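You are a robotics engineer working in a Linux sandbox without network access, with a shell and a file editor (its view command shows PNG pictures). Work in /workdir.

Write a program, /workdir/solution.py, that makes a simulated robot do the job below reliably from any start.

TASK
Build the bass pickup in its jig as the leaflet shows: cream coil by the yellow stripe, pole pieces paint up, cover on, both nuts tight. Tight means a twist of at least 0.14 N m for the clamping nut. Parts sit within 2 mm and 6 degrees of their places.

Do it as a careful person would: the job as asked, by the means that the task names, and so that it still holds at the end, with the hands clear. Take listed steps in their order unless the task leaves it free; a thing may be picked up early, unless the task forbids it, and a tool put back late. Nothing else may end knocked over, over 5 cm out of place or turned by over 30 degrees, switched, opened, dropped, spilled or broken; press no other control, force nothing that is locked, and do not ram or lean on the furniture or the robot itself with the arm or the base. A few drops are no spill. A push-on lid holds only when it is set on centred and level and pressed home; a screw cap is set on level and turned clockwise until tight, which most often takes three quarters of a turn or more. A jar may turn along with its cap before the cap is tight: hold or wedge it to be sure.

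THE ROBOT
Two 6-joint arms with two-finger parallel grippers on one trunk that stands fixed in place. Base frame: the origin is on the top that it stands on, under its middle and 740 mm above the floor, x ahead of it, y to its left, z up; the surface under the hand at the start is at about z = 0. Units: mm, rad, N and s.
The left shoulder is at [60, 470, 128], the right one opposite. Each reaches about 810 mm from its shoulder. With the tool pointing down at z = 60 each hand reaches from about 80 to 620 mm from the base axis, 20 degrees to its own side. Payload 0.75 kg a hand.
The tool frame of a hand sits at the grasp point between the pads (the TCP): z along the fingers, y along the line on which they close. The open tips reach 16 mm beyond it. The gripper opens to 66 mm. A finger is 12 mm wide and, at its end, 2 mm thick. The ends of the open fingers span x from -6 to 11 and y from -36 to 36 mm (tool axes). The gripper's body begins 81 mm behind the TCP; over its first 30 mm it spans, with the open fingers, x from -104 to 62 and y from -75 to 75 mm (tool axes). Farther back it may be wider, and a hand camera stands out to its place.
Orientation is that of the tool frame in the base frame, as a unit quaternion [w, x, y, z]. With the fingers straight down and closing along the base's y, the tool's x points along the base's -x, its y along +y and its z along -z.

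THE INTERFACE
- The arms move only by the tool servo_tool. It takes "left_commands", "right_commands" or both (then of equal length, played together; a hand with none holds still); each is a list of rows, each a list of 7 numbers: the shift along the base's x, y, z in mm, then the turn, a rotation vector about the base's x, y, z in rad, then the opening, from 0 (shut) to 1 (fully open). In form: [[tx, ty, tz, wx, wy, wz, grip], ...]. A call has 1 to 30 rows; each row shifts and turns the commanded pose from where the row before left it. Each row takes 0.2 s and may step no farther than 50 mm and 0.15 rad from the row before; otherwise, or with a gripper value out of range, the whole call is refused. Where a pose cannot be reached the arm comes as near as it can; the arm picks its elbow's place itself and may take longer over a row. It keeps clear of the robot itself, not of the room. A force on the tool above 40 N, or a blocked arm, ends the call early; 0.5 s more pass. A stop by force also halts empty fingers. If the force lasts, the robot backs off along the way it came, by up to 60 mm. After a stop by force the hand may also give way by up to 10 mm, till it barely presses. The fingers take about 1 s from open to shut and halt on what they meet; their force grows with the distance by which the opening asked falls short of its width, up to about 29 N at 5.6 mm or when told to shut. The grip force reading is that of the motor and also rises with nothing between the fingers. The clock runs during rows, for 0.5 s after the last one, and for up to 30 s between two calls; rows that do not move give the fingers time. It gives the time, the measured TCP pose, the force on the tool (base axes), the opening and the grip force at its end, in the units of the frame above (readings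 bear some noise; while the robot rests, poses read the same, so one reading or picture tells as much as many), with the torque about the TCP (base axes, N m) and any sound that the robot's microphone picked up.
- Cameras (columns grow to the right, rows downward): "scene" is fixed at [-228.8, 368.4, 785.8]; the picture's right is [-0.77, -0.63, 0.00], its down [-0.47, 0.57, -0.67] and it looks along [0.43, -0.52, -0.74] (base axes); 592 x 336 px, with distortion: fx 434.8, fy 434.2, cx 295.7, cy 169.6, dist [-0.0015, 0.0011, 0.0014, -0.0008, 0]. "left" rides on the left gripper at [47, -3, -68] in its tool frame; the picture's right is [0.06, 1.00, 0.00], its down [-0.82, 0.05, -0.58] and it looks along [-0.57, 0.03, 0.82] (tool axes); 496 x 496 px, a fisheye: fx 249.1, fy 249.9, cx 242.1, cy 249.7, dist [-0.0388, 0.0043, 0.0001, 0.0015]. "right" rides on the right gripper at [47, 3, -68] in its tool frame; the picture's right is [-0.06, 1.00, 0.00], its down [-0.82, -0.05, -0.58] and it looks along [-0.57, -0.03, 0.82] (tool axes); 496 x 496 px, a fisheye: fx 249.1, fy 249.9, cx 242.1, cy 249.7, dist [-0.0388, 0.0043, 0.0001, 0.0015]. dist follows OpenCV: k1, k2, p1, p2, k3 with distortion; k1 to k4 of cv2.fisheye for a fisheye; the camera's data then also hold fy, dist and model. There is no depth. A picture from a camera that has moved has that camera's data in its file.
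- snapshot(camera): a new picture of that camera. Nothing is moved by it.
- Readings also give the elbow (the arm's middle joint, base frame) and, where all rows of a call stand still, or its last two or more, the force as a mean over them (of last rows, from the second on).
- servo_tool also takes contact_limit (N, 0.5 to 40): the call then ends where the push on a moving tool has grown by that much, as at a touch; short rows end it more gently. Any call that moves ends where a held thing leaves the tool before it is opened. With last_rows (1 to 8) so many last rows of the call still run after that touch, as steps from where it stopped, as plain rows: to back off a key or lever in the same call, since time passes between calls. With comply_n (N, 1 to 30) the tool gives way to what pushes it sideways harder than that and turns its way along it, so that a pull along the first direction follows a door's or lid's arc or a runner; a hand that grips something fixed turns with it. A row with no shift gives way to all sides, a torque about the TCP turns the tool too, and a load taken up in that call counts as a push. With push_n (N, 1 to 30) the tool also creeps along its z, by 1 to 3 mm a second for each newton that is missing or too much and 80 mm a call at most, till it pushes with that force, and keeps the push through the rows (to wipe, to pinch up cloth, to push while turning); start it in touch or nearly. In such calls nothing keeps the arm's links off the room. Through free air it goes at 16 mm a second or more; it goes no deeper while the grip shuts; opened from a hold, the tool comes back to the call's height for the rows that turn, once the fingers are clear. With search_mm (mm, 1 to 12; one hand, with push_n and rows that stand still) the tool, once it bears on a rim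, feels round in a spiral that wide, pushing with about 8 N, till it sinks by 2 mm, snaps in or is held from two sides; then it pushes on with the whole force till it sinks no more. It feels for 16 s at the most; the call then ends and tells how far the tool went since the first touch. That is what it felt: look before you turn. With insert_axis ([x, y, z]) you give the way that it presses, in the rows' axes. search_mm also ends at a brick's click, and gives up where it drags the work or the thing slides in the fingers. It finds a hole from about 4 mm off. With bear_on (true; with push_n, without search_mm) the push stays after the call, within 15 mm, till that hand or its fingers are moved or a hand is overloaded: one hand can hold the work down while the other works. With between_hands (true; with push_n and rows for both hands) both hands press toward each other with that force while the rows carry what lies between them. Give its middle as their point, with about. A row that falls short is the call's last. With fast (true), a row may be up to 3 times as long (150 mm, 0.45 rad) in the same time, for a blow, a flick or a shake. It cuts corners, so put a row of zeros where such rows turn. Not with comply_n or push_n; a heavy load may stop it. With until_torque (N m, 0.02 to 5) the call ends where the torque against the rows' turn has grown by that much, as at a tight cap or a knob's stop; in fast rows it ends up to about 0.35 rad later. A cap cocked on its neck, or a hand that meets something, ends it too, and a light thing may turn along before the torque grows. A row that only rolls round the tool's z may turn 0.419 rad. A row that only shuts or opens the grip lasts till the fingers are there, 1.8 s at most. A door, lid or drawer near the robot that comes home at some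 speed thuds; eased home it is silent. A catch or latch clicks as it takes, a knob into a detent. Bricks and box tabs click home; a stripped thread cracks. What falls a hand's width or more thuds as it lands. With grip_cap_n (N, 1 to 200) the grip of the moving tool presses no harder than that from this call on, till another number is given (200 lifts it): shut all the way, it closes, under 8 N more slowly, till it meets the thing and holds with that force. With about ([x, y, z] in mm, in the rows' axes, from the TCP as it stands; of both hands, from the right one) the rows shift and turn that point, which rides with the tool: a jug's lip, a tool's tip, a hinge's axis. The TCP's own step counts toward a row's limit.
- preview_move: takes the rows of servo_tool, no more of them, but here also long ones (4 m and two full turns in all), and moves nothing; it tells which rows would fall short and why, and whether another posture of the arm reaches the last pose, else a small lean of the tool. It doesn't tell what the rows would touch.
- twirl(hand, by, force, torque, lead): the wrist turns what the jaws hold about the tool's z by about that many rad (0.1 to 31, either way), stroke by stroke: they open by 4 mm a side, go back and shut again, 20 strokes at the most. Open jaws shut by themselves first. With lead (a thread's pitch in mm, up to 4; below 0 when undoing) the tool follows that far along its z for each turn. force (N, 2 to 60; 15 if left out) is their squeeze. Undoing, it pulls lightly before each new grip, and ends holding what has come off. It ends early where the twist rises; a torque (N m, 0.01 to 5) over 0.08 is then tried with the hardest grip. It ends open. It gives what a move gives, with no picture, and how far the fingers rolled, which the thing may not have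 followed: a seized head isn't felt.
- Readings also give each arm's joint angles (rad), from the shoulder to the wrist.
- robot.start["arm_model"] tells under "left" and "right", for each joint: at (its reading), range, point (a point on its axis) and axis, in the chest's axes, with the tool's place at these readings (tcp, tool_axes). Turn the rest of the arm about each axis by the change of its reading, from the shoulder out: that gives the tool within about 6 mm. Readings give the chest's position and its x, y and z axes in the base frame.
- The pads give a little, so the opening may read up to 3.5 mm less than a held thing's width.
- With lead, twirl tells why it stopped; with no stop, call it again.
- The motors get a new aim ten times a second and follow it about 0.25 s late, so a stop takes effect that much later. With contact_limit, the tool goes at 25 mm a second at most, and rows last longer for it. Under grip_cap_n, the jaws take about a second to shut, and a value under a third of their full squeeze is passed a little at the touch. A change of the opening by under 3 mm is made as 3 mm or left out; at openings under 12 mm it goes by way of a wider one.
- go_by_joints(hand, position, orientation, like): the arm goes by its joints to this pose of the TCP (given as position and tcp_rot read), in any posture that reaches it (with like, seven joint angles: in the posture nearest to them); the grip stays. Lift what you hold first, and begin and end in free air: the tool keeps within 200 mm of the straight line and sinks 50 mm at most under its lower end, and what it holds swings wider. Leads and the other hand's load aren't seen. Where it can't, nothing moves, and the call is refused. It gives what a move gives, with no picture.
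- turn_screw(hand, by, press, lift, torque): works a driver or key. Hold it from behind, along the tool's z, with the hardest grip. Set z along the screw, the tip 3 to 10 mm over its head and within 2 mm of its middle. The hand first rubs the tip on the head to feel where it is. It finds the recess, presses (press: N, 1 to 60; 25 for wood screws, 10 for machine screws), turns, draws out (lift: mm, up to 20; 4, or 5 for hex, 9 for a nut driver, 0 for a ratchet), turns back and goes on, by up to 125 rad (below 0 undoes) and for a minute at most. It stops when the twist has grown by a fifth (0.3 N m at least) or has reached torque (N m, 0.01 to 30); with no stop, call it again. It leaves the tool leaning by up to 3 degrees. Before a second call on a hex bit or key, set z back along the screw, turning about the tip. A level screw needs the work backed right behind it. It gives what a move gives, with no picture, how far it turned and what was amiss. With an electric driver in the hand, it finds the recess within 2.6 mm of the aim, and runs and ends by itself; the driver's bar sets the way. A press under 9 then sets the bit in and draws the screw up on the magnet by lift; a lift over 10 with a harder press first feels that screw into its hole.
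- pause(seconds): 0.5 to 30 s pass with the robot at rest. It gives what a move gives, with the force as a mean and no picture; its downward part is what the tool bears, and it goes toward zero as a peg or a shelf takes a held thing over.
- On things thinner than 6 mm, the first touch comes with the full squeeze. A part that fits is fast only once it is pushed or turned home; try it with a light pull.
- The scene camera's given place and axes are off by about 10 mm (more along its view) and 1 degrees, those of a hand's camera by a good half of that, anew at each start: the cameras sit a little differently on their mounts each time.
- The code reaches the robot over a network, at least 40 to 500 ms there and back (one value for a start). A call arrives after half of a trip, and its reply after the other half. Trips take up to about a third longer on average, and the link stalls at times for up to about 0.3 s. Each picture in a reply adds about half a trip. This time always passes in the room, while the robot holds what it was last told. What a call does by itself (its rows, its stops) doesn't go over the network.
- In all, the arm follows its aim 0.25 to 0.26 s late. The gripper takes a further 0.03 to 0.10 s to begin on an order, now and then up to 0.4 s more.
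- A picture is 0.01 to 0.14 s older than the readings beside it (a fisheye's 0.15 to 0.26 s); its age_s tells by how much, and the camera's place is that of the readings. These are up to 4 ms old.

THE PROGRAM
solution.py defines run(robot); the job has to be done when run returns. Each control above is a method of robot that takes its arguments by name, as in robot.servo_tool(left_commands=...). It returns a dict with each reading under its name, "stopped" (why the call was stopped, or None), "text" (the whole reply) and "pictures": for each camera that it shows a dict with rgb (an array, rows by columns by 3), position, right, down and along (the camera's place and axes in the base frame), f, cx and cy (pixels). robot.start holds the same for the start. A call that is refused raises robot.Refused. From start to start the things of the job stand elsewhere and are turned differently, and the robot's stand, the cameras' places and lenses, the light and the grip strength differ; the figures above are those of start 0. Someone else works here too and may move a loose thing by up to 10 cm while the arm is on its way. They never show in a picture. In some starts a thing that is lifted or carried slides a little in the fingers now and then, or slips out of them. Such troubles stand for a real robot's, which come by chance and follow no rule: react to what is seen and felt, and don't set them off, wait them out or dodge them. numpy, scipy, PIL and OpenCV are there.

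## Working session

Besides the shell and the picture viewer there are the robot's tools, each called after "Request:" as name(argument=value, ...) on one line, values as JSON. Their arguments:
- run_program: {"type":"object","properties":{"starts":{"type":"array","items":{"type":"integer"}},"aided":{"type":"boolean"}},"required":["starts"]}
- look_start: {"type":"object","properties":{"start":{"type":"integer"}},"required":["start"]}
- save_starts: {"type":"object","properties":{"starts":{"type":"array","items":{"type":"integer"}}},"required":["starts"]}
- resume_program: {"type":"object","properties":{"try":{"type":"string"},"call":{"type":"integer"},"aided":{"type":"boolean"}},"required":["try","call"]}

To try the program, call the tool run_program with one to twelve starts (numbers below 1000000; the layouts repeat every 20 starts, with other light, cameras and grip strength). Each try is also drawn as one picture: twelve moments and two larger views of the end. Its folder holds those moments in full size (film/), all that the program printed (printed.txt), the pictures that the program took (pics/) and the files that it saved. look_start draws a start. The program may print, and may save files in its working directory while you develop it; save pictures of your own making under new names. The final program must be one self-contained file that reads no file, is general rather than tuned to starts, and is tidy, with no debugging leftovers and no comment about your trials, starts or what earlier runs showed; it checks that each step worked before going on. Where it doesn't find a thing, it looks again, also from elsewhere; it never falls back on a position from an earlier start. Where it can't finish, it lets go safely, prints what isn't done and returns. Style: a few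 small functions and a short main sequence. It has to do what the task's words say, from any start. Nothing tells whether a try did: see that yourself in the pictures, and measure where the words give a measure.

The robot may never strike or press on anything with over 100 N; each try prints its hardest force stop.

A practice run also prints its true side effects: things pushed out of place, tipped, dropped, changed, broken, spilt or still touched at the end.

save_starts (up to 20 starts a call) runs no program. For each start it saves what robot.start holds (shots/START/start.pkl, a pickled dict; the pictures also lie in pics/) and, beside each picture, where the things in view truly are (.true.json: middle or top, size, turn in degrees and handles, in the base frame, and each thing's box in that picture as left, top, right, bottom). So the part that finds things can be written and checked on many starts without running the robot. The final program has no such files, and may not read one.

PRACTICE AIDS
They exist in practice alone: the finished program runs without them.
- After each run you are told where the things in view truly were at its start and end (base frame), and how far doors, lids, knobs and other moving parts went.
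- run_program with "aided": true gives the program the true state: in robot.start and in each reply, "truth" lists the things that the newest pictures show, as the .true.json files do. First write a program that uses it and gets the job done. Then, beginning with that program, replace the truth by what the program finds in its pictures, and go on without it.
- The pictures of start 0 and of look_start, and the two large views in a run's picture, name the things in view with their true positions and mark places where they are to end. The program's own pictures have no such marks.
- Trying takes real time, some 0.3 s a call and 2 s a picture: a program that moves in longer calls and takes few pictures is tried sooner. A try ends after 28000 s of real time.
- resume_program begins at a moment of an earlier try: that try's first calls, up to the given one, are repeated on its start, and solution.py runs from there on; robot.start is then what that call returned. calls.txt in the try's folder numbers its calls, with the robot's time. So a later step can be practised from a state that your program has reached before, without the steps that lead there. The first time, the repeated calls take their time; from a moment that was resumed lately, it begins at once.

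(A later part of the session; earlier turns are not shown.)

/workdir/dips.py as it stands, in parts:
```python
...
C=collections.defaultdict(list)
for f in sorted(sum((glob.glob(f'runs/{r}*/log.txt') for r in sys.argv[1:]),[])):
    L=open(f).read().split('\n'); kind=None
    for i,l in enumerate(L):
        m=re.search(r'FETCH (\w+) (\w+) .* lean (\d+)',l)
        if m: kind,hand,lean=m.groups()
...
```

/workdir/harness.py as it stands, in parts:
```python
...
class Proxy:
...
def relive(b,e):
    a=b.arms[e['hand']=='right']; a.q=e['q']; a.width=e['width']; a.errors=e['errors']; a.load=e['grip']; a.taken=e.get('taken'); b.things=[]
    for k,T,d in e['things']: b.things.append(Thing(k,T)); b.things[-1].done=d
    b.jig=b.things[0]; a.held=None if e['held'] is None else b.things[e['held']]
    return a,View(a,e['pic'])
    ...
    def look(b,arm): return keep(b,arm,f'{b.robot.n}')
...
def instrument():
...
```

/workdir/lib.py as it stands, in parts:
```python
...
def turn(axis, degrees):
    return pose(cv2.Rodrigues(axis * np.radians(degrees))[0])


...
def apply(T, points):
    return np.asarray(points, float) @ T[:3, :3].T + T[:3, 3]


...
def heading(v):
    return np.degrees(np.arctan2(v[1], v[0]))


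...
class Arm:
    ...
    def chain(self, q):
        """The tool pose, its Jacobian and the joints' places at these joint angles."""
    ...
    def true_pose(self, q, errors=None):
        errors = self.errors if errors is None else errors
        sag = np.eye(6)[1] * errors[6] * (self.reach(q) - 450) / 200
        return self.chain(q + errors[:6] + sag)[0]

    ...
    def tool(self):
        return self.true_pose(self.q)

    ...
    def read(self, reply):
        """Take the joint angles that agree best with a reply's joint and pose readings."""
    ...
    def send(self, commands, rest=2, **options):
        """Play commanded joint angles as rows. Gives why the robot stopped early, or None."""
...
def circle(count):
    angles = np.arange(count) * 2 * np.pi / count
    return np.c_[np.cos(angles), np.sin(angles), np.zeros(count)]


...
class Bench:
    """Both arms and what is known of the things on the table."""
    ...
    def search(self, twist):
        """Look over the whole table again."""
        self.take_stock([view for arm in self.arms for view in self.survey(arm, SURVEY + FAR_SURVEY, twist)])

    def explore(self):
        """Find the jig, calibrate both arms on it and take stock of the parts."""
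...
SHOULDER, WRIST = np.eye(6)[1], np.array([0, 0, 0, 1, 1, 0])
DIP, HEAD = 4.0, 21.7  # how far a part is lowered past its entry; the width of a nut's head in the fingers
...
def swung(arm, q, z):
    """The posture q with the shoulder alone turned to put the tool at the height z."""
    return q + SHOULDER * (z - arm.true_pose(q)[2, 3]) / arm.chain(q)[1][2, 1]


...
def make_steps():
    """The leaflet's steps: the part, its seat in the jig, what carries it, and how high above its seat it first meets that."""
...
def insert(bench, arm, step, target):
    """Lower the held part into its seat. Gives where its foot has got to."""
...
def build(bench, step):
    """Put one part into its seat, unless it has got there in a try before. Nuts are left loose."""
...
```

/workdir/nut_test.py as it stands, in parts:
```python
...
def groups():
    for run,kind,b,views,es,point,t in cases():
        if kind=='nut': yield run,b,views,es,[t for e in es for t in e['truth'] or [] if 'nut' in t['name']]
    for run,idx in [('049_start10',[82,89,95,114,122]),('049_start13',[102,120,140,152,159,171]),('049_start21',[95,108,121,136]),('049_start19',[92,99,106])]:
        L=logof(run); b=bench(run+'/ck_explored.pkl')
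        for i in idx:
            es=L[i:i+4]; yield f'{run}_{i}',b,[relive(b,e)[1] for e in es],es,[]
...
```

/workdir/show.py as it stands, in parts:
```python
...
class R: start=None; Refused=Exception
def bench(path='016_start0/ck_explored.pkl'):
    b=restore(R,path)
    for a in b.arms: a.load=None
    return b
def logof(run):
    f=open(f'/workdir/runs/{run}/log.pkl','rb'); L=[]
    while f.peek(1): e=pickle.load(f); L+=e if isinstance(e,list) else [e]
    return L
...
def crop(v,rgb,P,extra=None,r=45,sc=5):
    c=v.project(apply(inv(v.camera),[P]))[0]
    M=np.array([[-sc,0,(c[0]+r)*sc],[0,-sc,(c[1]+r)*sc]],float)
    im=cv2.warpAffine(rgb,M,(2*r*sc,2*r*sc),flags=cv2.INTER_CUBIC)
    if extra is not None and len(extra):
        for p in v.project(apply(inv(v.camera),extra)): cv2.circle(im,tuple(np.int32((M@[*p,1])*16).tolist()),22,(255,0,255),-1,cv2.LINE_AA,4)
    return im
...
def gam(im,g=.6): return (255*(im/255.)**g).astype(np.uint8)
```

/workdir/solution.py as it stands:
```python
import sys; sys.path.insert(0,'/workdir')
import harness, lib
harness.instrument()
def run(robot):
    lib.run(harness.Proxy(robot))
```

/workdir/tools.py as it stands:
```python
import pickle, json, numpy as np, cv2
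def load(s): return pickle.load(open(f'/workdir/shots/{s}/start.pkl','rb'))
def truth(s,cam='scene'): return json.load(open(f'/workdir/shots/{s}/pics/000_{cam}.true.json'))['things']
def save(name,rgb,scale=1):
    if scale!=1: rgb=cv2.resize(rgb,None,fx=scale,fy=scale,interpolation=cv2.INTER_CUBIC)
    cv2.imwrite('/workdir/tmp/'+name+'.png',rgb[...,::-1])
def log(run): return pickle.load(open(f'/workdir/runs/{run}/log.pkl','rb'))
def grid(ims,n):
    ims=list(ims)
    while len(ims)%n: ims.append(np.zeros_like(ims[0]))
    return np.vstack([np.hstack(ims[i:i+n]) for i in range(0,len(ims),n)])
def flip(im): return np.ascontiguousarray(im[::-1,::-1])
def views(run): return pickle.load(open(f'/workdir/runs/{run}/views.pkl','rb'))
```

```bash
cd /workdir && cat > dips2.py <<'E'
from show import *
import glob,re
def vec(l): return np.array([float(x) for x in re.search(r'\[([^\]]*)\]',l[l.index(' ',3):]).group(1).split()])
for f in sorted(sum((glob.glob(f'runs/{r}*/log.txt') for r in sys.argv[1:]),[])):
    run=f.split('/')[1]; L=open(f).read().split('\n'); P=logof(run); b=bench(run+'/ck_explored.pkl'); print(run)
    for i,l in enumerate(L):
        m=re.search(r'FETCH (\w+) (\w+) .* lean (\d+)',l)
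        if m: kind,hand,lean=m.groups()
        m=re.search(r'\[(\d+)\] load',l)
        if m: pic=int(m.group(1))
        if l.startswith('  dip') and kind in ('red','blue'):
            n=0
            while L[i+1+n].startswith('  stir'): n+=1
            k=0
            while L[i+1+n+k].startswith('  lower'): k+=1
            a=b.arms[hand=='right']; T=a.true_pose(P[pic]['q'])
            d=vec(L[i+n]); e=d+vec(L[i+n+k]) if k else d*np.nan
            h=heading(-T[:3,0]); R=turn(Z,-h)[:2,:2]
            print('  ',kind,hand,lean,'head %4d'%h,'stirs',n,'dip',vec(l),'end base',e[:2],'hand',R@e[:2])
E
python dips2.py 053
```

```text
053_start0
   blue right 0 head   30 stirs 0 dip [ 0.06 -0.49 -4.03] end base [ 0.44 -0.46] hand [ 0.15 -0.62]
   blue right 0 head   90 stirs 0 dip [-0.34 -0.68 -4.17] end base [ 0.12 -0.05] hand [-0.05 -0.12]
   blue right 0 head   90 stirs 0 dip [-0.67 -1.04 -6.85] end base [-0.28 -0.38] hand [-0.38  0.28]
   blue right 0 head   89 stirs 1 dip [ 0.42  0.35 -0.77] end base [ 0.05 -1.21] hand [-1.21 -0.06]
   red right 0 head   30 stirs 0 dip [-0.08  0.14 -2.63] end base [-0.14 -0.11] hand [-0.18 -0.02]
   red right 0 head   90 stirs 0 dip [ 0.07 -0.1  -3.74] end base [0.16 0.35] hand [ 0.35 -0.16]
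   red right 10 head  105 stirs 0 dip [-0.07 -0.39 -4.5 ] end base [ 0.04 -0.06] hand [-0.07 -0.02]
   red right 10 head  -89 stirs 0 dip [ 0.1   0.06 -4.55] end base [0.5  0.79] hand [-0.79  0.5 ]
053_start10
   blue right 0 head   44 stirs 0 dip [ 0.04 -0.18 -3.96] end base [0.45 1.06] hand [1.07 0.43]
   blue right 0 head   90 stirs 4 dip [0.26 0.41 0.75] end base [ 1.43 -0.97] hand [-0.98 -1.42]
   blue right 10 head   75 stirs 0 dip [ 0.14 -0.57 -5.2 ] end base [ 0.61 -0.05] hand [ 0.11 -0.6 ]
   blue right 10 head  105 stirs 1 dip [-0.55 -1.15 -2.05] end base [-0.08 -1.09] hand [-1.03  0.36]
   red right 0 head   44 stirs 0 dip [ 0.22 -0.63 -4.83] end base [0.34 0.17] hand [ 0.36 -0.12]
   red right 0 head   90 stirs 4 dip [0.05 0.23 1.55] end base [nan nan] hand [nan nan]
   red right 0 head   90 stirs 4 dip [0.08 0.16 0.72] end base [nan nan] hand [nan nan]
   red right 0 head   90 stirs 3 dip [0.11 0.45 0.72] end base [ 0.43 -0.29] hand [-0.29 -0.43]
   red right 10 head   75 stirs 0 dip [ 0.38 -0.67 -3.2 ] end base [-0.04 -0.27] hand [-0.27 -0.03]
   red right 10 head  104 stirs 0 dip [ 0.06 -0.62 -4.93] end base [0.32 0.08] hand [-0.01 -0.33]
053_start13
   blue right 0 head   45 stirs 0 dip [-0.29 -0.23 -5.38] end base [0.12 0.58] hand [0.5  0.32]
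   blue right 0 head   89 stirs 4 dip [0.32 0.82 0.9 ] end base [ 1.26 -2.19] hand [-2.19 -1.27]
   blue right 0 head   90 stirs 1 dip [-0.16 -0.15 -1.35] end base [-0.9   0.08] hand [0.08 0.9 ]
   blue right 10 head  -89 stirs 1 dip [ 0.44 -0.23 -1.89] end base [0.26 0.75] hand [-0.75  0.26]
   red right 0 head   45 stirs 0 dip [ 0.13  0.13 -3.62] end base [-0.09  0.26] hand [0.12 0.25]
   red right 0 head   90 stirs 0 dip [-0.03 -0.23 -3.92] end base [0.28 0.09] hand [ 0.09 -0.28]
   red right 20 head  -89 stirs 1 dip [ 0.05 -0.34 -1.86] end base [-0.79 -1.21] hand [ 1.21 -0.79]
   red right 20 head  -89 stirs 0 dip [ 0.31  0.15 -3.58] end base [0.11 1.16] hand [-1.16  0.11]
053_start17
   blue right 0 head   30 stirs 0 dip [-0.51 -0.43 -4.88] end base [0.22 0.43] hand [0.41 0.26]
   blue right 0 head   90 stirs 0 dip [ 0.03 -0.36 -4.01] end base [ 0.02 -0.02] hand [-0.02 -0.02]
   blue right 0 head   90 stirs 1 dip [ 0.12 -0.35  0.39] end base [-0.74 -0.77] hand [-0.76  0.75]
   blue right 0 head   91 stirs 4 dip [ 0.46  0.06 -0.69] end base [-1.18 -0.36] hand [-0.34  1.19]
   red right 0 head   30 stirs 0 dip [-0.02 -0.25 -2.84] end base [0.47 0.5 ] hand [0.66 0.2 ]
   red right 0 head   90 stirs 0 dip [ 0.03 -0.54 -2.82] end base [ 0.26 -0.24] hand [-0.24 -0.26]
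   red right 0 head   90 stirs 1 dip [-0.18 -0.29 -2.42] end base [-0.61 -1.1 ] hand [-1.1   0.62]
   red right 10 head  -89 stirs 0 dip [-0.12 -0.48 -5.31] end base [0.85 1.18] hand [-1.17  0.86]
053_start19
   blue right 10 head  -75 stirs 0 dip [-0.53 -0.66 -3.89] end base [-0.29 -0.51] hand [ 0.42 -0.41]
   blue right 10 head  -89 stirs 0 dip [-0.34 -0.06 -4.18] end base [0.25 0.45] hand [-0.45  0.25]
   blue right 20 head  -89 stirs 0 dip [-0.27 -0.07 -4.59] end base [-0.57 -0.36] hand [ 0.36 -0.57]
   blue right 20 head  -89 stirs 1 dip [-0.32 -0.67 -0.96] end base [0.  0.1] hand [-0.1  0. ]
   red right 0 head  -14 stirs 1 dip [-0.54  0.05 -1.45] end base [-1.22 -0.28] hand [-1.11 -0.58]
   red right 10 head  -90 stirs 0 dip [-0.16 -0.53 -3.89] end base [0.53 0.36] hand [-0.36  0.53]
   red right 10 head  -89 stirs 0 dip [-0.32 -0.04 -5.21] end base [-0.14  0.34] hand [-0.34 -0.14]
   red right 20 head  -89 stirs 0 dip [-0.16  0.07 -4.78] end base [0.19 0.83] hand [-0.83  0.19]
053_start21
   blue right 0 head   29 stirs 0 dip [-0.33 -0.16 -2.56] end base [-0.09  0.45] hand [0.14 0.44]
   blue right 0 head   89 stirs 0 dip [-0.17  0.04 -4.09] end base [-0.02  0.43] hand [0.43 0.03]
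   blue right 0 head   88 stirs 0 dip [-0.07 -0.25 -6.95] end base [0.32 0.96] hand [ 0.97 -0.3 ]
   blue right 0 head   89 stirs 0 dip [-0.05 -0.65 -6.32] end base [0.51 0.2 ] hand [ 0.2  -0.51]
   red right 0 head   29 stirs 0 dip [ 0.12 -0.28 -4.79] end base [0.33 0.03] hand [ 0.3  -0.14]
   red right 0 head   89 stirs 0 dip [-0.48 -0.13 -4.86] end base [-0.41  1.37] hand [1.36 0.43]
   red right 0 head   89 stirs 0 dip [ 0.4  -0.99 -3.1 ] end base [ 0.45 -0.89] hand [-0.89 -0.46]
   red right 0 head   89 stirs 0 dip [-0.33 -0.41 -4.66] end base [-0.32 -0.6 ] hand [-0.6   0.31]
053_start24
   blue right 0 head  -61 stirs 0 dip [ 0.12 -0.58 -3.92] end base [ 0.5  -0.16] hand [0.38 0.36]
   blue right 10 head  -91 stirs 0 dip [-0.5  -0.54 -5.14] end base [-0.05 -0.52] hand [ 0.52 -0.04]
   blue right 10 head  -91 stirs 0 dip [-0.06  0.08 -2.96] end base [0.3  0.23] hand [-0.24  0.3 ]
   blue right 10 head  -91 stirs 0 dip [-0.22 -0.16 -3.76] end base [0.34 0.2 ] hand [-0.21  0.34]
   red right 0 head    0 stirs 1 dip [-0.12 -0.38 -2.39] end base [0.55 0.22] hand [0.55 0.23]
   red right 0 head  -90 stirs 0 dip [-0.23 -0.18 -5.56] end base [0.34 0.31] hand [-0.31  0.34]
   red right 10 head  -91 stirs 0 dip [-0.57 -0.19 -4.53] end base [-0.31  0.64] hand [-0.63 -0.32]
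   red right 10 head  -90 stirs 1 dip [ 0.47 -0.1  -2.08] end base [ 0.03 -0.12] hand [0.12 0.03]
053_start25
   blue right 0 head   45 stirs 0 dip [-0.15 -0.64 -4.01] end base [0.34 0.24] hand [ 0.41 -0.08]
   blue right 0 head   91 stirs 0 dip [-0.46 -0.15 -4.89] end base [-0.38  0.26] hand [0.27 0.37]
   blue right 0 head   91 stirs 0 dip [-0.1  -0.12 -4.99] end base [ 0.23 -0.47] hand [-0.48 -0.22]
   blue right 10 head  106 stirs 0 dip [-0.15  0.08 -5.38] end base [-0.21  0.41] hand [0.45 0.08]
   red right 0 head   46 stirs 0 dip [-0.05 -0.62 -4.  ] end base [-0.17  0.02] hand [-0.1   0.14]
   red right 0 head   91 stirs 0 dip [-0.23 -0.26 -4.7 ] end base [-0.02 -0.09] hand [-0.09  0.02]
   red right 0 head   90 stirs 1 dip [-0.47  0.06 -2.03] end base [-0.42  0.57] hand [0.58 0.41]
   red right 10 head  105 stirs 0 dip [-0.54 -0.32 -6.52] end base [-0.35 -0.85] hand [-0.72  0.57]
053_start3
   blue right 10 head   44 stirs 0 dip [-0.72 -0.25 -4.57] end base [-0.41  0.83] hand [0.29 0.88]
   blue right 20 head   75 stirs 0 dip [-0.64  0.01 -3.28] end base [-0.58  0.28] hand [0.12 0.63]
   blue right 20 head   59 stirs 0 dip [-0.48 -0.57 -3.35] end base [0.08 0.2 ] hand [0.21 0.03]
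   blue right 10 head   74 stirs 0 dip [-0.28 -0.89 -4.54] end base [-0.38 -0.06] hand [-0.16  0.35]
   red right 0 head   59 stirs 0 dip [-0.18 -0.35 -4.32] end base [-0.21 -0.24] hand [-0.31  0.06]
   red right 0 head   74 stirs 0 dip [-0.17 -0.9  -5.01] end base [-0.07 -0.21] hand [-0.22  0.01]
   red right 0 head   75 stirs 0 dip [-0.45 -0.1  -4.83] end base [-0.28  0.4 ] hand [0.31 0.37]
   red right 20 head    0 stirs 0 dip [ 0.28 -1.07 -6.51] end base [ 0.23 -0.24] hand [ 0.23 -0.24]
053_start41
   blue right 0 head   29 stirs 0 dip [-0.38 -0.03 -5.47] end base [-0.39  0.95] hand [0.14 1.02]
   blue right 0 head   89 stirs 0 dip [ 0.1   0.44 -6.38] end base [0.95 1.43] hand [ 1.44 -0.94]
   blue right 0 head   89 stirs 0 dip [-0.37 -0.68 -4.47] end base [0.01 0.31] hand [ 0.31 -0.01]
   blue right 0 head   89 stirs 1 dip [ 0.08 -1.28 -1.07] end base [-0.71 -1.18] hand [-1.18  0.71]
   red right 0 head   29 stirs 0 dip [ 0.07 -0.03 -3.72] end base [0.16 0.28] hand [0.28 0.16]
   red right 0 head   89 stirs 1 dip [-0.43 -0.06 -2.12] end base [-0.71  0.02] hand [0.01 0.71]
   red right 0 head   89 stirs 0 dip [-0.17 -0.31 -4.  ] end base [0.18 0.2 ] hand [ 0.2  -0.18]
   red right 0 head   89 stirs 1 dip [ 0.48  0.3  -2.09] end base [-0.4  0.1] hand [0.1 0.4]
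053_start5
   blue right 0 head   45 stirs 0 dip [-0.26 -0.51 -4.76] end base [-0.15 -0.02] hand [-0.12  0.09]
   blue right 0 head   90 stirs 0 dip [-0.01 -0.05 -4.92] end base [0.19 0.7 ] hand [ 0.7 -0.2]
   blue right 0 head   90 stirs 0 dip [ 0.09 -0.56 -4.49] end base [-0.27 -0.78] hand [-0.78  0.28]
   blue right 10 head  105 stirs 0 dip [-0.77 -0.51 -6.45] end base [-0.35  0.7 ] hand [0.77 0.14]
   red right 0 head   46 stirs 0 dip [-0.26  0.01 -4.22] end base [-0.18  0.6 ] hand [0.31 0.55]
   red right 0 head   90 stirs 0 dip [-0.33 -0.32 -3.74] end base [-0.28  0.12] hand [0.12 0.28]
   red right 0 head   90 stirs 0 dip [ 0.13  0.08 -2.66] end base [-0.15  0.38] hand [0.38 0.14]
   red right 10 head   75 stirs 0 dip [ 0.18 -0.21 -3.19] end base [0.24 0.4 ] hand [ 0.45 -0.14]
053_start9
   blue right 0 head   44 stirs 0 dip [-0.18 -0.25 -5.72] end base [0.38 0.61] hand [0.7  0.17]
   blue right 0 head   89 stirs 4 dip [0.2  0.14 1.8 ] end base [nan nan] hand [nan nan]
   blue right 0 head   90 stirs 4 dip [ 0.07  0.22 -1.02] end base [ 0.9  -0.92] hand [-0.92 -0.9 ]
   blue right 0 head   89 stirs 4 dip [0.85 0.68 1.19] end base [-0.3  -1.49] hand [-1.49  0.29]
   blue right 10 head   89 stirs 0 dip [-0.56 -0.25 -4.91] end base [-0.39  0.41] hand [0.41 0.39]
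   red right 0 head   44 stirs 0 dip [ 0.23  0.03 -5.43] end base [0.22 0.83] hand [0.74 0.43]
   red right 0 head   89 stirs 0 dip [ 0.02 -0.17 -4.18] end base [0.03 0.38] hand [ 0.38 -0.03]
   red right 10 head    0 stirs 1 dip [-0.26  0.5   0.82] end base [-0.98 -0.71] hand [-0.98 -0.72]
   red right 10 head   89 stirs 3 dip [ 0.36 -0.13  0.32] end base [ 1.5  -1.52] hand [-1.52 -1.5 ]
```

```bash
cd /workdir && cat > dips2.py <<'E'
from show import *
import glob,re
def vec(l): return np.array([float(x) for x in re.findall(r'\[([^\]]*)\]',l[l.index(' ',3):])[0].split()])
rows=[]
for f in sorted(sum((glob.glob(f'runs/{r}*/log.txt') for r in sys.argv[1:]),[])):
    run=f.split('/')[1]; L=open(f).read().split('\n'); P=logof(run); b=bench(run+'/ck_explored.pkl')
    for i,l in enumerate(L):
        m=re.search(r'FETCH (\w+) (\w+) .* lean (\d+)',l)
        if m: kind,hand,lean=m.groups(); src=np.array(re.findall(r'\[([^\]]*)\]',l[l.index('FETCH'):])[0].split(),float)
        m=re.search(r'\[(\d+)\] load',l)
        if m: pic=int(m.group(1)); ld=vec(l) 
        if l.startswith('jig'): jz=vec(l)
        if l.startswith('base'): bz=vec(l)
        if l.startswith('  dip') and kind in ('red','blue'):
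            n=0
            while L[i+1+n].startswith('  stir'): n+=1
            k=0
            while L[i+1+n+k].startswith('  lower'): k+=1
            if not k: continue
            a=b.arms[hand=='right']; T=a.true_pose(P[pic]['q'])
            d=vec(L[i+n]); last=vec(L[i+n+k]); e=d+last
            h=heading(-T[:3,0]); R=turn(Z,-h)[:2,:2]
            rows.append([int(run.split('start')[1]),h,int(lean),n,*(R@e[:2]),last[2],jz[2],ld[0],*src[:2],np.linalg.norm(src[:2]-a.points[0,:2])])
rows=np.array(rows); np.save('tmp/dips.npy',rows)
print('start head lean stirs ex ey zend jigz loadx srcx srcy reach')
print(rows[np.argsort(rows[:,4])][[*range(14),*range(-8,0)]])
print(np.corrcoef(rows[:,3:].T).round(2)); print(rows.mean(0),rows.std(0))
E
python dips2.py 053 049 048
```

```text
start head lean stirs ex ey zend jigz loadx srcx srcy reach
[[  10.     89.86    0.      4.     -2.21   -0.88   -0.6    -0.6     0.2     2.41 -238.16  239.08]
 [  13.     89.81    0.      4.     -2.19   -1.27   -0.19   -0.7     0.1    -7.75 -247.59  232.4 ]
 [  46.     90.69    0.      0.     -1.74    0.68   -0.61    0.4     0.2   130.13 -240.71  239.8 ]
 [   9.     89.58    0.      4.     -1.7     0.47   -0.01   -0.1     0.1    16.4  -165.    308.2 ]
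 [  10.     90.49    0.      1.     -1.62   -0.2    -0.38   -1.5    -0.7   192.42 -290.73  223.03]
 [  21.     89.41    0.      4.     -1.61   -1.15    0.76   -0.1    -0.1   421.08 -171.22  468.6 ]
 [  14.    -74.87   10.      0.     -1.56    0.15    0.66   -0.3     0.3   253.73 -275.35  274.56]
 [  46.     90.92    0.      2.     -1.52   -0.92    0.52   -0.5    -0.2    82.05 -248.27  222.83]
 [   9.     89.96   10.      3.     -1.52   -1.5     2.06    0.8    -0.1    89.85 -222.65  249.24]
 [   9.     89.46   10.      4.     -1.51   -0.96    1.38    0.8     1.1    89.95 -222.67  249.24]
 [   9.     89.73    0.      4.     -1.49    0.29   -0.37    0.4    -0.1    16.57 -165.01  308.17]
 [  12.    -90.41   10.      0.     -1.43   -0.43    1.26   -1.     -0.    247.19 -241.11  295.75]
 [  14.    -89.73   10.      0.     -1.35    0.32    0.34   -0.5    -0.1   243.4   -72.18  437.97]
 [  14.    -74.74   10.      1.     -1.33   -0.44    1.11   -0.7     0.1   253.91 -274.64  275.19]
 [  21.     89.25    0.      0.      1.16    0.6    -2.19    0.6    -0.     87.01 -174.61  296.52]
 [  13.    -89.81   20.      1.      1.21   -0.79   -0.19    0.3    -0.1   133.21 -331.4   156.66]
 [  21.     89.24    0.      0.      1.36    0.43   -1.71    0.5     0.3   133.02 -105.48  371.66]
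 [  21.     89.05    0.      1.      1.37   -0.33   -1.53    0.3     0.1   132.85 -106.33  370.8 ]
 [  13.     45.47    0.      0.      1.42   -0.51    6.6     0.     -0.5   196.68 -189.46  311.97]
 [  41.     89.61    0.      0.      1.44   -0.94   -0.84   -0.7     0.3    85.93 -174.39  296.54]
 [   8.    -14.97    0.      0.      1.53    0.5    -1.43    0.1     0.8   334.01 -349.9   299.31]
 [  13.     45.19    0.      0.      2.14    0.42    4.55    0.5     1.4   196.43 -190.23  311.17]]
[[ 1.   -0.44 -0.33  0.13 -0.09  0.02 -0.07  0.05  0.06]
 [-0.44  1.    0.06  0.06  0.1   0.06  0.06  0.06  0.04]
 [-0.33  0.06  1.   -0.14  0.16  0.11  0.07 -0.11 -0.06]
 [ 0.13  0.06 -0.14  1.   -0.39 -0.02  0.18  0.03  0.11]
 [-0.09  0.1   0.16 -0.39  1.    0.    0.02  0.05  0.07]
 [ 0.02  0.06  0.11 -0.02  0.    1.   -0.01  0.07  0.09]
 [-0.07  0.06  0.07  0.18  0.02 -0.01  1.   -0.12  0.35]
 [ 0.05  0.06 -0.11  0.03  0.05  0.07 -0.12  1.    0.83]
 [ 0.06  0.04 -0.06  0.11  0.07  0.09  0.35  0.83  1.  ]]
[  15.49   25.82    4.85    0.43   -0.14    0.04    0.07    0.03    0.09  157.95 -212.18  295.93] [ 10.26  74.53   6.3    0.99   0.68   0.53   1.41   0.49   0.41 108.7   89.38  84.2 ]
```

```bash
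cd /workdir && ls shots/0/pics 2>/dev/null | head; python - <<'E'
import json,glob
f=sorted(glob.glob('/workdir/shots/0/**/*.true.json',recursive=True))[0]
d=json.load(open(f)); print(json.dumps(d)[:1500])
E
```

```text
000_left.json
000_left.png
000_left.true.json
000_right.json
000_right.png
000_right.true.json
000_scene.json
000_scene.png
000_scene.true.json
{"time_s": 0.0, "things": [{"name": "pickup baseplate", "centre": [233.0, 185.0, 18.0], "size": [146.0, 57.0, 8.0], "yaw": -90.0, "tilt": 0, "foot_top_z": [14.0, 22.0], "box": [272, 32, 419, 119]}, {"name": "pickup coil", "centre": [416.0, 22.0, 6.0], "size": [92.0, 18.0, 12.0], "yaw": 140.0, "tilt": 0, "foot_top_z": [0.0, 12.0], "box": [161, 169, 219, 230]}, {"name": "pole piece", "centre": [73.0, -230.0, 10.0], "size": [10.0, 10.0, 20.0], "yaw": -43.0, "tilt": 0, "foot_top_z": [0.0, 20.0]}, {"name": "pole piece", "centre": [144.0, -315.0, 10.0], "size": [10.0, 10.0, 20.0], "yaw": 14.0, "tilt": 0, "foot_top_z": [0.0, 20.0]}, {"name": "pole piece", "centre": [153.0, -176.0, 10.0], "size": [10.0, 10.0, 20.0], "yaw": 116.0, "tilt": 0, "foot_top_z": [0.0, 20.0], "box": [44, 14, 75, 39]}, {"name": "pole piece", "centre": [191.0, -347.0, 10.0], "size": [10.0, 10.0, 20.0], "yaw": -127.0, "tilt": 0, "foot_top_z": [0.0, 20.0]}, {"name": "pickup coil", "centre": [317.0, 140.0, 6.0], "size": [92.0, 18.0, 12.0], "yaw": 90.0, "tilt": 0, "foot_top_z": [0.0, 12.0], "box": [253, 117, 339, 148]}, {"name": "pole piece", "centre": [173.0, -229.0, 10.0], "size": [10.0, 10.0, 20.0], "yaw": 5.0, "tilt": 0, "foot_top_z": [0.0, 20.0], "box": [20, 35, 48, 63]}, {"name": "pole piece", "centre": [222.0, -330.0, 14.0], "size": [10.0, 10.0, 20.0], "yaw": -90.0, "tilt": 0, "foot_top_z": [4.0, 24.0]}, {"name": "pole piece", "centre": [205.0,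 -193.0, 10.0], "size": [10.0, 10.0, 20.0], "yaw": 113.0, "tilt":
```

```bash
cd /workdir && cat > exp4.py <<'E'
import sys; sys.path.insert(0,'/workdir')
import harness, lib
from harness import *
harness.instrument()
def dip(arm, T):
    leads = arm.leads(arm.q)
    command = swung(arm, arm.q, T[2, 3] - DIP) + np.where(SHOULDER, leads[1], leads.mean(0))
    B.look(arm); log('before')
    arm.send([command], rest=3)
    log("  dip", (arm.tool - T)[:3, 3], np.array(arm.reply[arm.hand + "_ft_force"]))
    B.look(arm); log('after')
    sideways = np.linalg.pinv(arm.chain(arm.q)[1][:2] * WRIST)
    for radius in (1.5, 2.2, 2.9, 3.6):
        if (arm.tool - T)[2, 3] < 1.5 - DIP:
            break
        arm.send([command + sideways @ (radius * way[:2]) for way in circle(9)], rest=2)
        log("  stir", radius, (arm.tool - T)[:3, 3], np.array(arm.reply[arm.hand + "_ft_force"]))
        B.look(arm); log('stirred')
    return (arm.tool - T)[2, 3] < 1.5 - DIP
lib.dip=dip
def run(robot):
    global B
    B=b=Bench(Proxy(robot)); b.explore()
    for s in make_steps()[:11]:
        try: b.mishaps=[]; lib.build(b,s)
        except Trouble as e: print(e); break
E
cp exp4.py solution.py
```

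```text
(no output)
```

Request:
run_program(starts=[9,10,13])

```text
start 9: the program ran to its end; ended at 259 s after 154 calls; force stops 0; side effects: none; picture: runs/054_start9/film.png
truly, at the start (base frame, mm): pickup baseplate middle [133.0, 235.0, 18.0], turned -90.0 degrees; pickup coil middle [80.0, 51.0, 6.0], turned 82.0 degrees; pole piece middle [154.0, -190.0, 14.0], turned -166.0 degrees; pole piece middle [97.0, -223.0, 10.0], turned -22.0 degrees; pole piece middle [-32.0, -101.0, 10.0], turned -162.0 degrees; pole piece middle [154.0, -280.0, 14.0], turned -90.0 degrees; pickup coil middle [178.0, 349.0, 6.0], turned -5.0 degrees; pole piece middle [133.0, -104.0, 10.0], turned 35.0 degrees; pole piece middle [23.0, -165.0, 10.0], turned 82.0 degrees; pole piece middle [207.0, -146.0, 10.0], turned 40.0 degrees; pole piece middle [41.0, -216.0, 10.0], turned -20.0 degrees; pickup cover middle [304.0, 224.0, 10.0], turned 95.0 degrees; clamping nut middle [266.0, -142.0, 11.0], turned -102.0 degrees; clamping nut middle [369.0, -278.0, 11.0], turned 75.0 degrees; leaflet middle [475.0, -20.0, 133.0], turned -94.0 degrees
truly, at the end (base frame, mm): pickup baseplate middle [163.0, 0.0, 32.0], turned -90.0 degrees; pickup coil middle [146.0, -1.0, 36.0], turned 90.0 degrees; pole piece middle [154.0, -190.0, 14.0], turned -166.0 degrees; pole piece middle [97.0, -223.0, 10.0], turned -22.0 degrees; pole piece middle [-32.0, -101.0, 10.0], turned -162.0 degrees; pole piece middle [154.0, -280.0, 14.0], turned -90.0 degrees; pickup coil middle [255.0, 331.0, 6.0], turned -7.0 degrees; pole piece middle [133.0, -104.0, 10.0], turned 35.0 degrees; pole piece middle [23.0, -165.0, 10.0], turned 82.0 degrees; pole piece middle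 [207.0, -146.0, 10.0], turned 40.0 degrees; pole piece middle [41.0, -216.0, 10.0], turned -20.0 degrees; pickup cover middle [304.0, 224.0, 10.0], turned 95.0 degrees; clamping nut middle [266.0, -142.0, 11.0], turned -102.0 degrees; clamping nut middle [369.0, -278.0, 11.0], turned 75.0 degrees
the coil is no longer where it was

start 10: the program ran to its end; ended at 793 s after 514 calls; force stops 0; side effects: none; picture: runs/054_start10/film.png
truly, at the start (base frame, mm): pickup baseplate middle [133.0, 185.0, 18.0], turned -90.0 degrees; pickup coil middle [206.0, 109.0, 6.0], turned -131.0 degrees; pole piece middle [36.0, -207.0, 10.0], turned -116.0 degrees; pole piece middle [191.0, -404.0, 10.0], turned 70.0 degrees; pole piece middle [9.0, -289.0, 10.0], turned -138.0 degrees; pickup coil middle [175.0, 325.0, 6.0], turned -117.0 degrees; pole piece middle [47.0, -270.0, 10.0], turned 28.0 degrees; pole piece middle [236.0, -296.0, 10.0], turned -121.0 degrees; pole piece middle [63.0, -62.0, 10.0], turned -147.0 degrees; pole piece middle [183.0, -289.0, 10.0], turned 154.0 degrees; pickup cover middle [348.0, 212.0, 10.0], turned 59.0 degrees; clamping nut middle [261.0, -224.0, 11.0], turned -135.0 degrees; clamping nut middle [254.0, -345.0, 11.0], turned 103.0 degrees; leaflet middle [406.0, -102.0, 133.0], turned -89.0 degrees
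truly, at the end (base frame, mm): pickup baseplate middle [163.0, -50.0, 32.0], turned -90.0 degrees; pickup coil middle [147.0, -49.0, 36.0], turned -90.0 degrees; pole piece middle [147.0, -78.0, 40.0], turned -119.0 degrees; pole piece middle [147.0, -21.0, 40.0], turned 150.0 degrees; pole piece middle [147.0, -59.0, 40.0], turned 87.0 degrees; pole piece middle [147.0, -40.0, 40.0], turned -162.0 degrees; pickup coil middle [180.0, -50.0, 36.0], turned 90.0 degrees; pole piece middle [180.0, -40.0, 40.0], turned 59.0 degrees; pole piece middle [180.0, -78.0, 40.0], turned -155.0 degrees; pole piece middle [181.0, -21.0, 40.0], turned 3.0 degrees; pole piece middle [180.0, -59.0, 40.0], turned 72.0 degrees; pickup cover middle [348.0, 212.0, 10.0], turned 59.0 degrees; clamping nut middle [261.0, -224.0, 11.0], turned -135.0 degrees; clamping nut middle [254.0, -345.0, 11.0], turned 103.0 degrees; leaflet middle [406.0, -102.0, 133.0], turned -89.0 degrees

start 13: the program ran to its end; ended at 688 s after 435 calls; force stops 0; side effects: none; picture: runs/054_start13/film.png
truly, at the start (base frame, mm): pickup baseplate middle [183.0, 235.0, 18.0], turned -90.0 degrees; pickup coil middle [390.0, 66.0, 6.0], turned 93.0 degrees; pole piece middle [6.0, -75.0, 10.0], turned -115.0 degrees; pole piece middle [139.0, -332.0, 10.0], turned 70.0 degrees; pole piece middle [126.0, -151.0, 10.0], turned 142.0 degrees; pole piece middle [263.0, -301.0, 10.0], turned -73.0 degrees; pickup coil middle [280.0, 338.0, 6.0], turned -108.0 degrees; pole piece middle [-2.0, -248.0, 10.0], turned 15.0 degrees; pole piece middle [234.0, -422.0, 10.0], turned -104.0 degrees; pole piece middle [204.0, -190.0, 14.0], turned -90.0 degrees; pole piece middle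 [31.0, -183.0, 10.0], turned -94.0 degrees; pickup cover middle [358.0, 225.0, 10.0], turned -86.0 degrees; clamping nut middle [231.0, -155.0, 11.0], turned -161.0 degrees; clamping nut middle [381.0, -170.0, 11.0], turned 134.0 degrees; leaflet middle [553.0, -35.0, 133.0], turned -95.0 degrees
truly, at the end (base frame, mm): pickup baseplate middle [213.0, -1.0, 32.0], turned -90.0 degrees; pickup coil middle [196.0, 0.0, 36.0], turned -90.0 degrees; pole piece middle [196.0, 28.0, 40.0], turned -107.0 degrees; pole piece middle [196.0, 9.0, 40.0], turned -74.0 degrees; pole piece middle [196.0, -10.0, 40.0], turned -168.0 degrees; pole piece middle [196.0, -29.0, 40.0], turned -55.0 degrees; pickup coil middle [229.0, -1.0, 36.0], turned -90.0 degrees; pole piece middle [229.0, 28.0, 40.0], turned 142.0 degrees; pole piece middle [229.0, 9.0, 40.0], turned -33.0 degrees; pickup cover middle [358.0, 225.0, 10.0], turned -86.0 degrees; clamping nut middle [231.0, -155.0, 11.0], turned -161.0 degrees; clamping nut middle [381.0, -170.0, 11.0], turned 134.0 degrees; leaflet middle [553.0, -35.0, 133.0], turned -95.0 degrees
```

```bash
cd /workdir && for r in 054_start10 054_start13; do grep -E "FETCH|before|after|dip|stir" runs/$r/log.txt | grep -B4 -A3 "stir " | cut -c1-150; done
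```

```text
FETCH blue right 6.4 [ 190.73 -289.78    9.98] [-0.  0.  1.] to [186.06 -60.77  30.  ] lean 0
[54] before
  dip [0.05 0.42 1.07] [-3.3 -7.5  6.9]
[55] after
  stir 1.5 [0.13 0.76 1.15] [-0.8 -0.6  9.3]
[56] stirred
  stir 2.2 [-0.1   0.53  1.06] [-2.1 -4.4  9.2]
[57] stirred
  stir 2.9 [-0.17  0.52  1.09] [-3.8 -6.6  5.5]
[58] stirred
  stir 3.6 [ 0.57 -1.54 -3.92] [-2.9 -8.2 -0.2]
[59] stirred
FETCH blue right 6.7 [  54.89 -270.71    9.98] [-0.  0.  1.] to [186.03 -41.77  30.  ] lean 10
[65] before
  dip [0.4  0.47 1.58] [ -4.7 -10.5   8.1]
[66] after
  stir 1.5 [0.68 0.46 1.58] [-1.9 -3.3 10.3]
[67] stirred
  stir 2.2 [0.92 0.43 1.41] [-2.5 -4.3  9.2]
[68] stirred
  stir 2.9 [ 0.55 -0.87  0.72] [-4.5 -7.9  5.8]
[69] stirred
  stir 3.6 [ 0.33 -0.93  0.33] [-1.7 -0.2 11. ]
[70] stirred
[73] before
  dip [0.19 0.1  0.19] [-2.6 -9.4  6.7]
[74] after
  stir 1.5 [0.44 0.24 0.2 ] [-2.3 -7.   6.6]
[75] stirred
  stir 2.2 [ 0.52 -0.11  0.1 ] [-3.5 -6.7  7.4]
[76] stirred
  stir 2.9 [ 0.25 -1.56 -3.56] [-3.  -2.3  2. ]
[77] stirred
[80] before
  dip [ 0.34 -0.69  0.19] [ -4.1 -10.8   5.5]
[81] after
  stir 1.5 [ 0.15 -1.53 -3.78] [-2.1 -2.8  2.9]
[82] stirred
FETCH blue right 9.2 [ 70.59 -63.79   9.94] [-0. -0.  1.] to [186.   -22.77  30.  ] lean 10
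[88] before
--
FETCH red right 5.2 [   3.28 -238.11    9.94] [-0.  0.  1.] to [153.06 -60.82  30.  ] lean 0
[102] before
  dip [-0.25  0.32  1.72] [ -2.  -12.2   7.3]
[103] after
  stir 1.5 [-0.11  0.87  1.77] [-1.4 -2.  11.9]
[104] stirred
  stir 2.2 [0.04 1.01 1.73] [-2.9 -5.1  7.3]
[105] stirred
  stir 2.9 [0.15 1.24 1.55] [-1.8  0.5 11. ]
[106] stirred
  stir 3.6 [-0.36  0.64  1.46] [-4.6 -9.   8.6]
[107] stirred
[110] before
  dip [0.33 0.23 1.17] [-2.3 -5.9  7.5]
[111] after
  stir 1.5 [0.48 0.54 1.19] [-1.2 -3.9  9.8]
[112] stirred
  stir 2.2 [0.6  0.79 1.2 ] [-2.4 -3.6  8.1]
[113] stirred
  stir 2.9 [0.66 0.69 1.19] [-3.2 -6.1  7.6]
[114] stirred
  stir 3.6 [0.24 0.61 0.92] [-3.6 -6.   7.2]
[115] stirred
[118] before
  dip [0.4  0.16 1.23] [-2.9 -8.2  9.1]
[119] after
  stir 1.5 [0.64 0.58 1.33] [-1.5 -0.8 11.7]
[120] stirred
  stir 2.2 [0.79 0.48 1.1 ] [-2.2 -2.6 12.1]
[121] stirred
  stir 2.9 [0.49 0.56 0.96] [-3.2 -6.9  7.7]
[122] stirred
  stir 3.6 [ 0.1  -1.3  -2.84] [-2.3 -2.   3.3]
[123] stirred
FETCH red right 6.8 [  16.94 -289.29    9.94] [0. 0. 1.] to [153.03 -41.82  30.  ] lean 10
[129] before
FETCH cream left 4.5 [382.46  67.11   6.  ] [0. 0. 1.] to [189.63   0.86  30.  ] lean 0
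[36] before
  dip [-0.03 -0.22 -2.04] [-1.5  4.5  3. ]
[37] after
  stir 1.5 [ 0.78  0.35 -4.49] [-1.2  4.7  2.3]
[38] stirred
FETCH black left 4.6 [272.73 336.45   6.  ] [0. 0. 1.] to [222.63   0.95  30.  ] lean 0
[44] before
```

```bash
cd /workdir && cat > t.py <<'E'
from show import *
L=logof('054_start10'); b=bench('054_start10/ck_explored.pkl'); ims=[]
for i in (54,55,59,65,66,77,102,103,123,80,81,82):
    a,v=relive(b,L[i]); T=v.tool@a.load; P=apply(T,[0,0,0] if i not in(59,77,123,82) else [0,0,4])
    ims.append(gam(crop(v,L[i]['pic']['rgb'],P,r=30,sc=5),.6))
save('s',grid(ims,3+3))
E
python t.py
```

```text
(no output)
```

View /workdir/tmp/s.png

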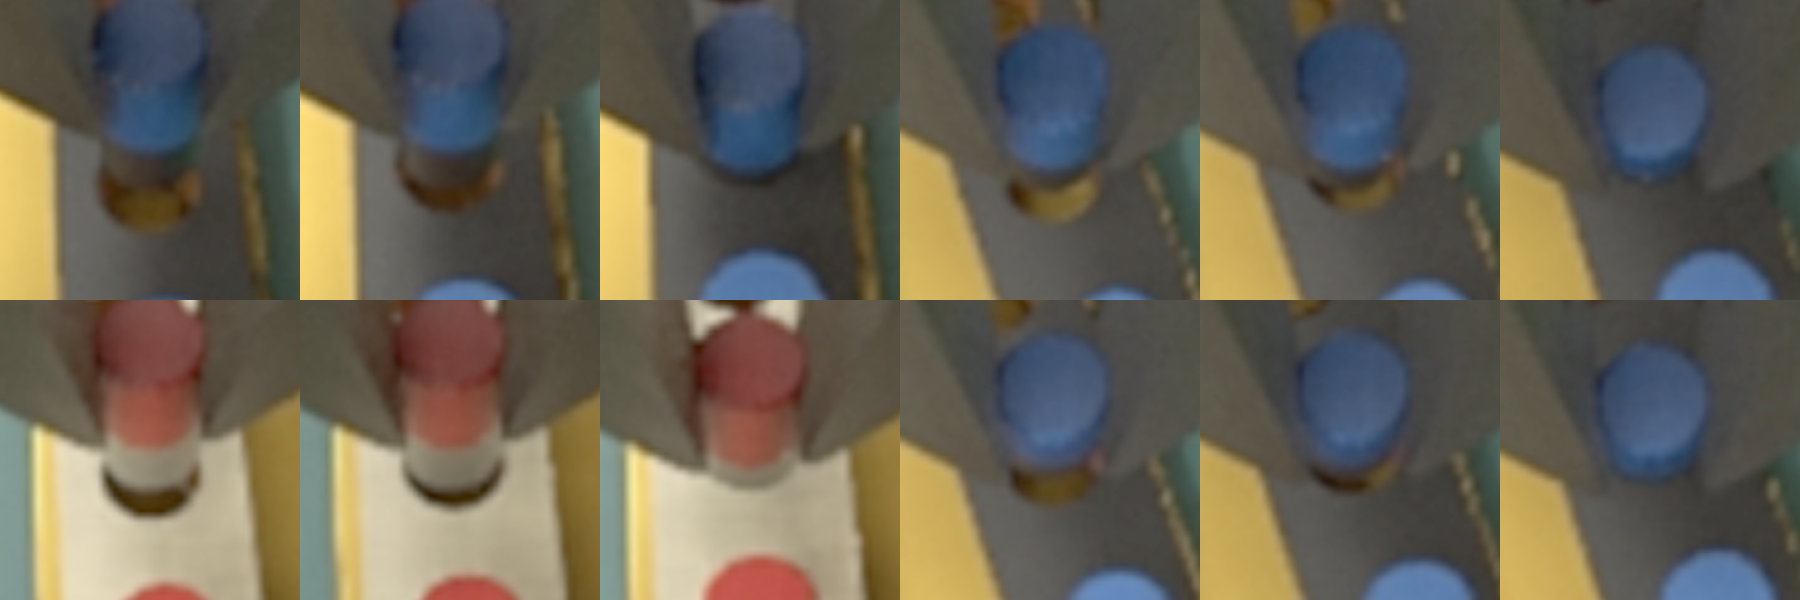

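```bash
cd /workdir && sed -n 675,720p runs/053_start21/log.txt | grep -v "round\|^ \[" | cut -c1-200; cat > t.py <<'E'
from show import *
L=logof('053_start21'); b=bench('053_start21/ck_explored.pkl'); ims=[]
for i in range(114,122):
    a,v=relive(b,L[i]); P=apply(v.tool,[0,0,20])
    ims.append(gam(crop(v,L[i]['pic']['rgb'],P,r=75,sc=3),.6))
save('s',grid(ims,4))
E
python t.py
```

```text
  lower -0.9 [1.5  2.09 3.18]
STOCK nut[173,-38,16]
[125] seated nut 0.19 14 [ 0.1 -0.4  0.2  0.   0.   0. ]
   off [0.09 0.4  0.25] jig 0.94 187 0.32
[126] seated nut 0.20 14 [ 0.1 -0.   0.1 -0.   0.  -0. ]
   off [0.06 0.03 0.12] jig 0.81 144 0.05
[127] seated nut 0.25 18 [-0.2 -0.1  0.4  0.  -0.  -0. ]
   off [0.16 0.12 0.45] jig 0.61 101 0.1
FETCH nut left 3.2 [172.71 -37.84  15.62] [ 0. -0.  1.] to [271.41  10.02  38.  ] lean 0
[128] track nut 0.91 61 [-1.4 -0.7  0.4  0.   0.   0. ]
   filled 0.92
[129] track nut 0.83 58 [-0.5  0.1  0.8  0.   0.   0. ]
   filled 0.91
[130] load nut 0.98 41 [-0.7 -0.   0.6  0.   0.5  0. ]
jig  0.80 168 [ 0.1 -0.1 -0.6 -0.   0.   0.1]
[131] load nut 1.00 42 [-0.5 -0.   0.4  0.   0.4  0. ]
jig  0.97 137 [ 0.1 -0.1  0.1 -0.  -0.   0.1]
  lined up 1 [0.16 0.16] 2.56
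  dip [-0.02  0.11 -4.3 ] [-0.5  3.   2.2]
  lower -2.5 [-0.04 -0.47  1.65]
  stroke 5.4 [271.38   9.83  70.25] 0.04 22.9 False [-2.6, 6.0, 6.5]
  stroke 10.8 [271.94   9.75  70.52] 0.06 22.9 False [-2.7, 5.1, 6.9]
  stroke 16.2 [270.86  10.33  70.59] 0.02 22.5 False [-3.3, 6.0, 7.8]
  stroke 21.6 [271.4    9.96  68.88] 0.03 21.2 False [-4.1, 7.8, 4.4]
  stroke 27.0 [271.15  10.04  67.75] 0.0 21.2 False [-3.3, 6.3, 4.8]
[132] seated nut 0.77 55 [-0.1 -0.5  1.9  0.  -0.  -0. ]
   off [0.09 0.54 1.89] jig 0.7 106 0.87
checkpoint s13 call 870
  stroke 5.4 [272.46   9.47  69.27] 0.02 21.4 False [-2.6, 5.8, 5.1]
  stroke 10.8 [271.72   9.83  68.53] 0.07 21.4 False [-3.1, 8.1, 3.5]
```

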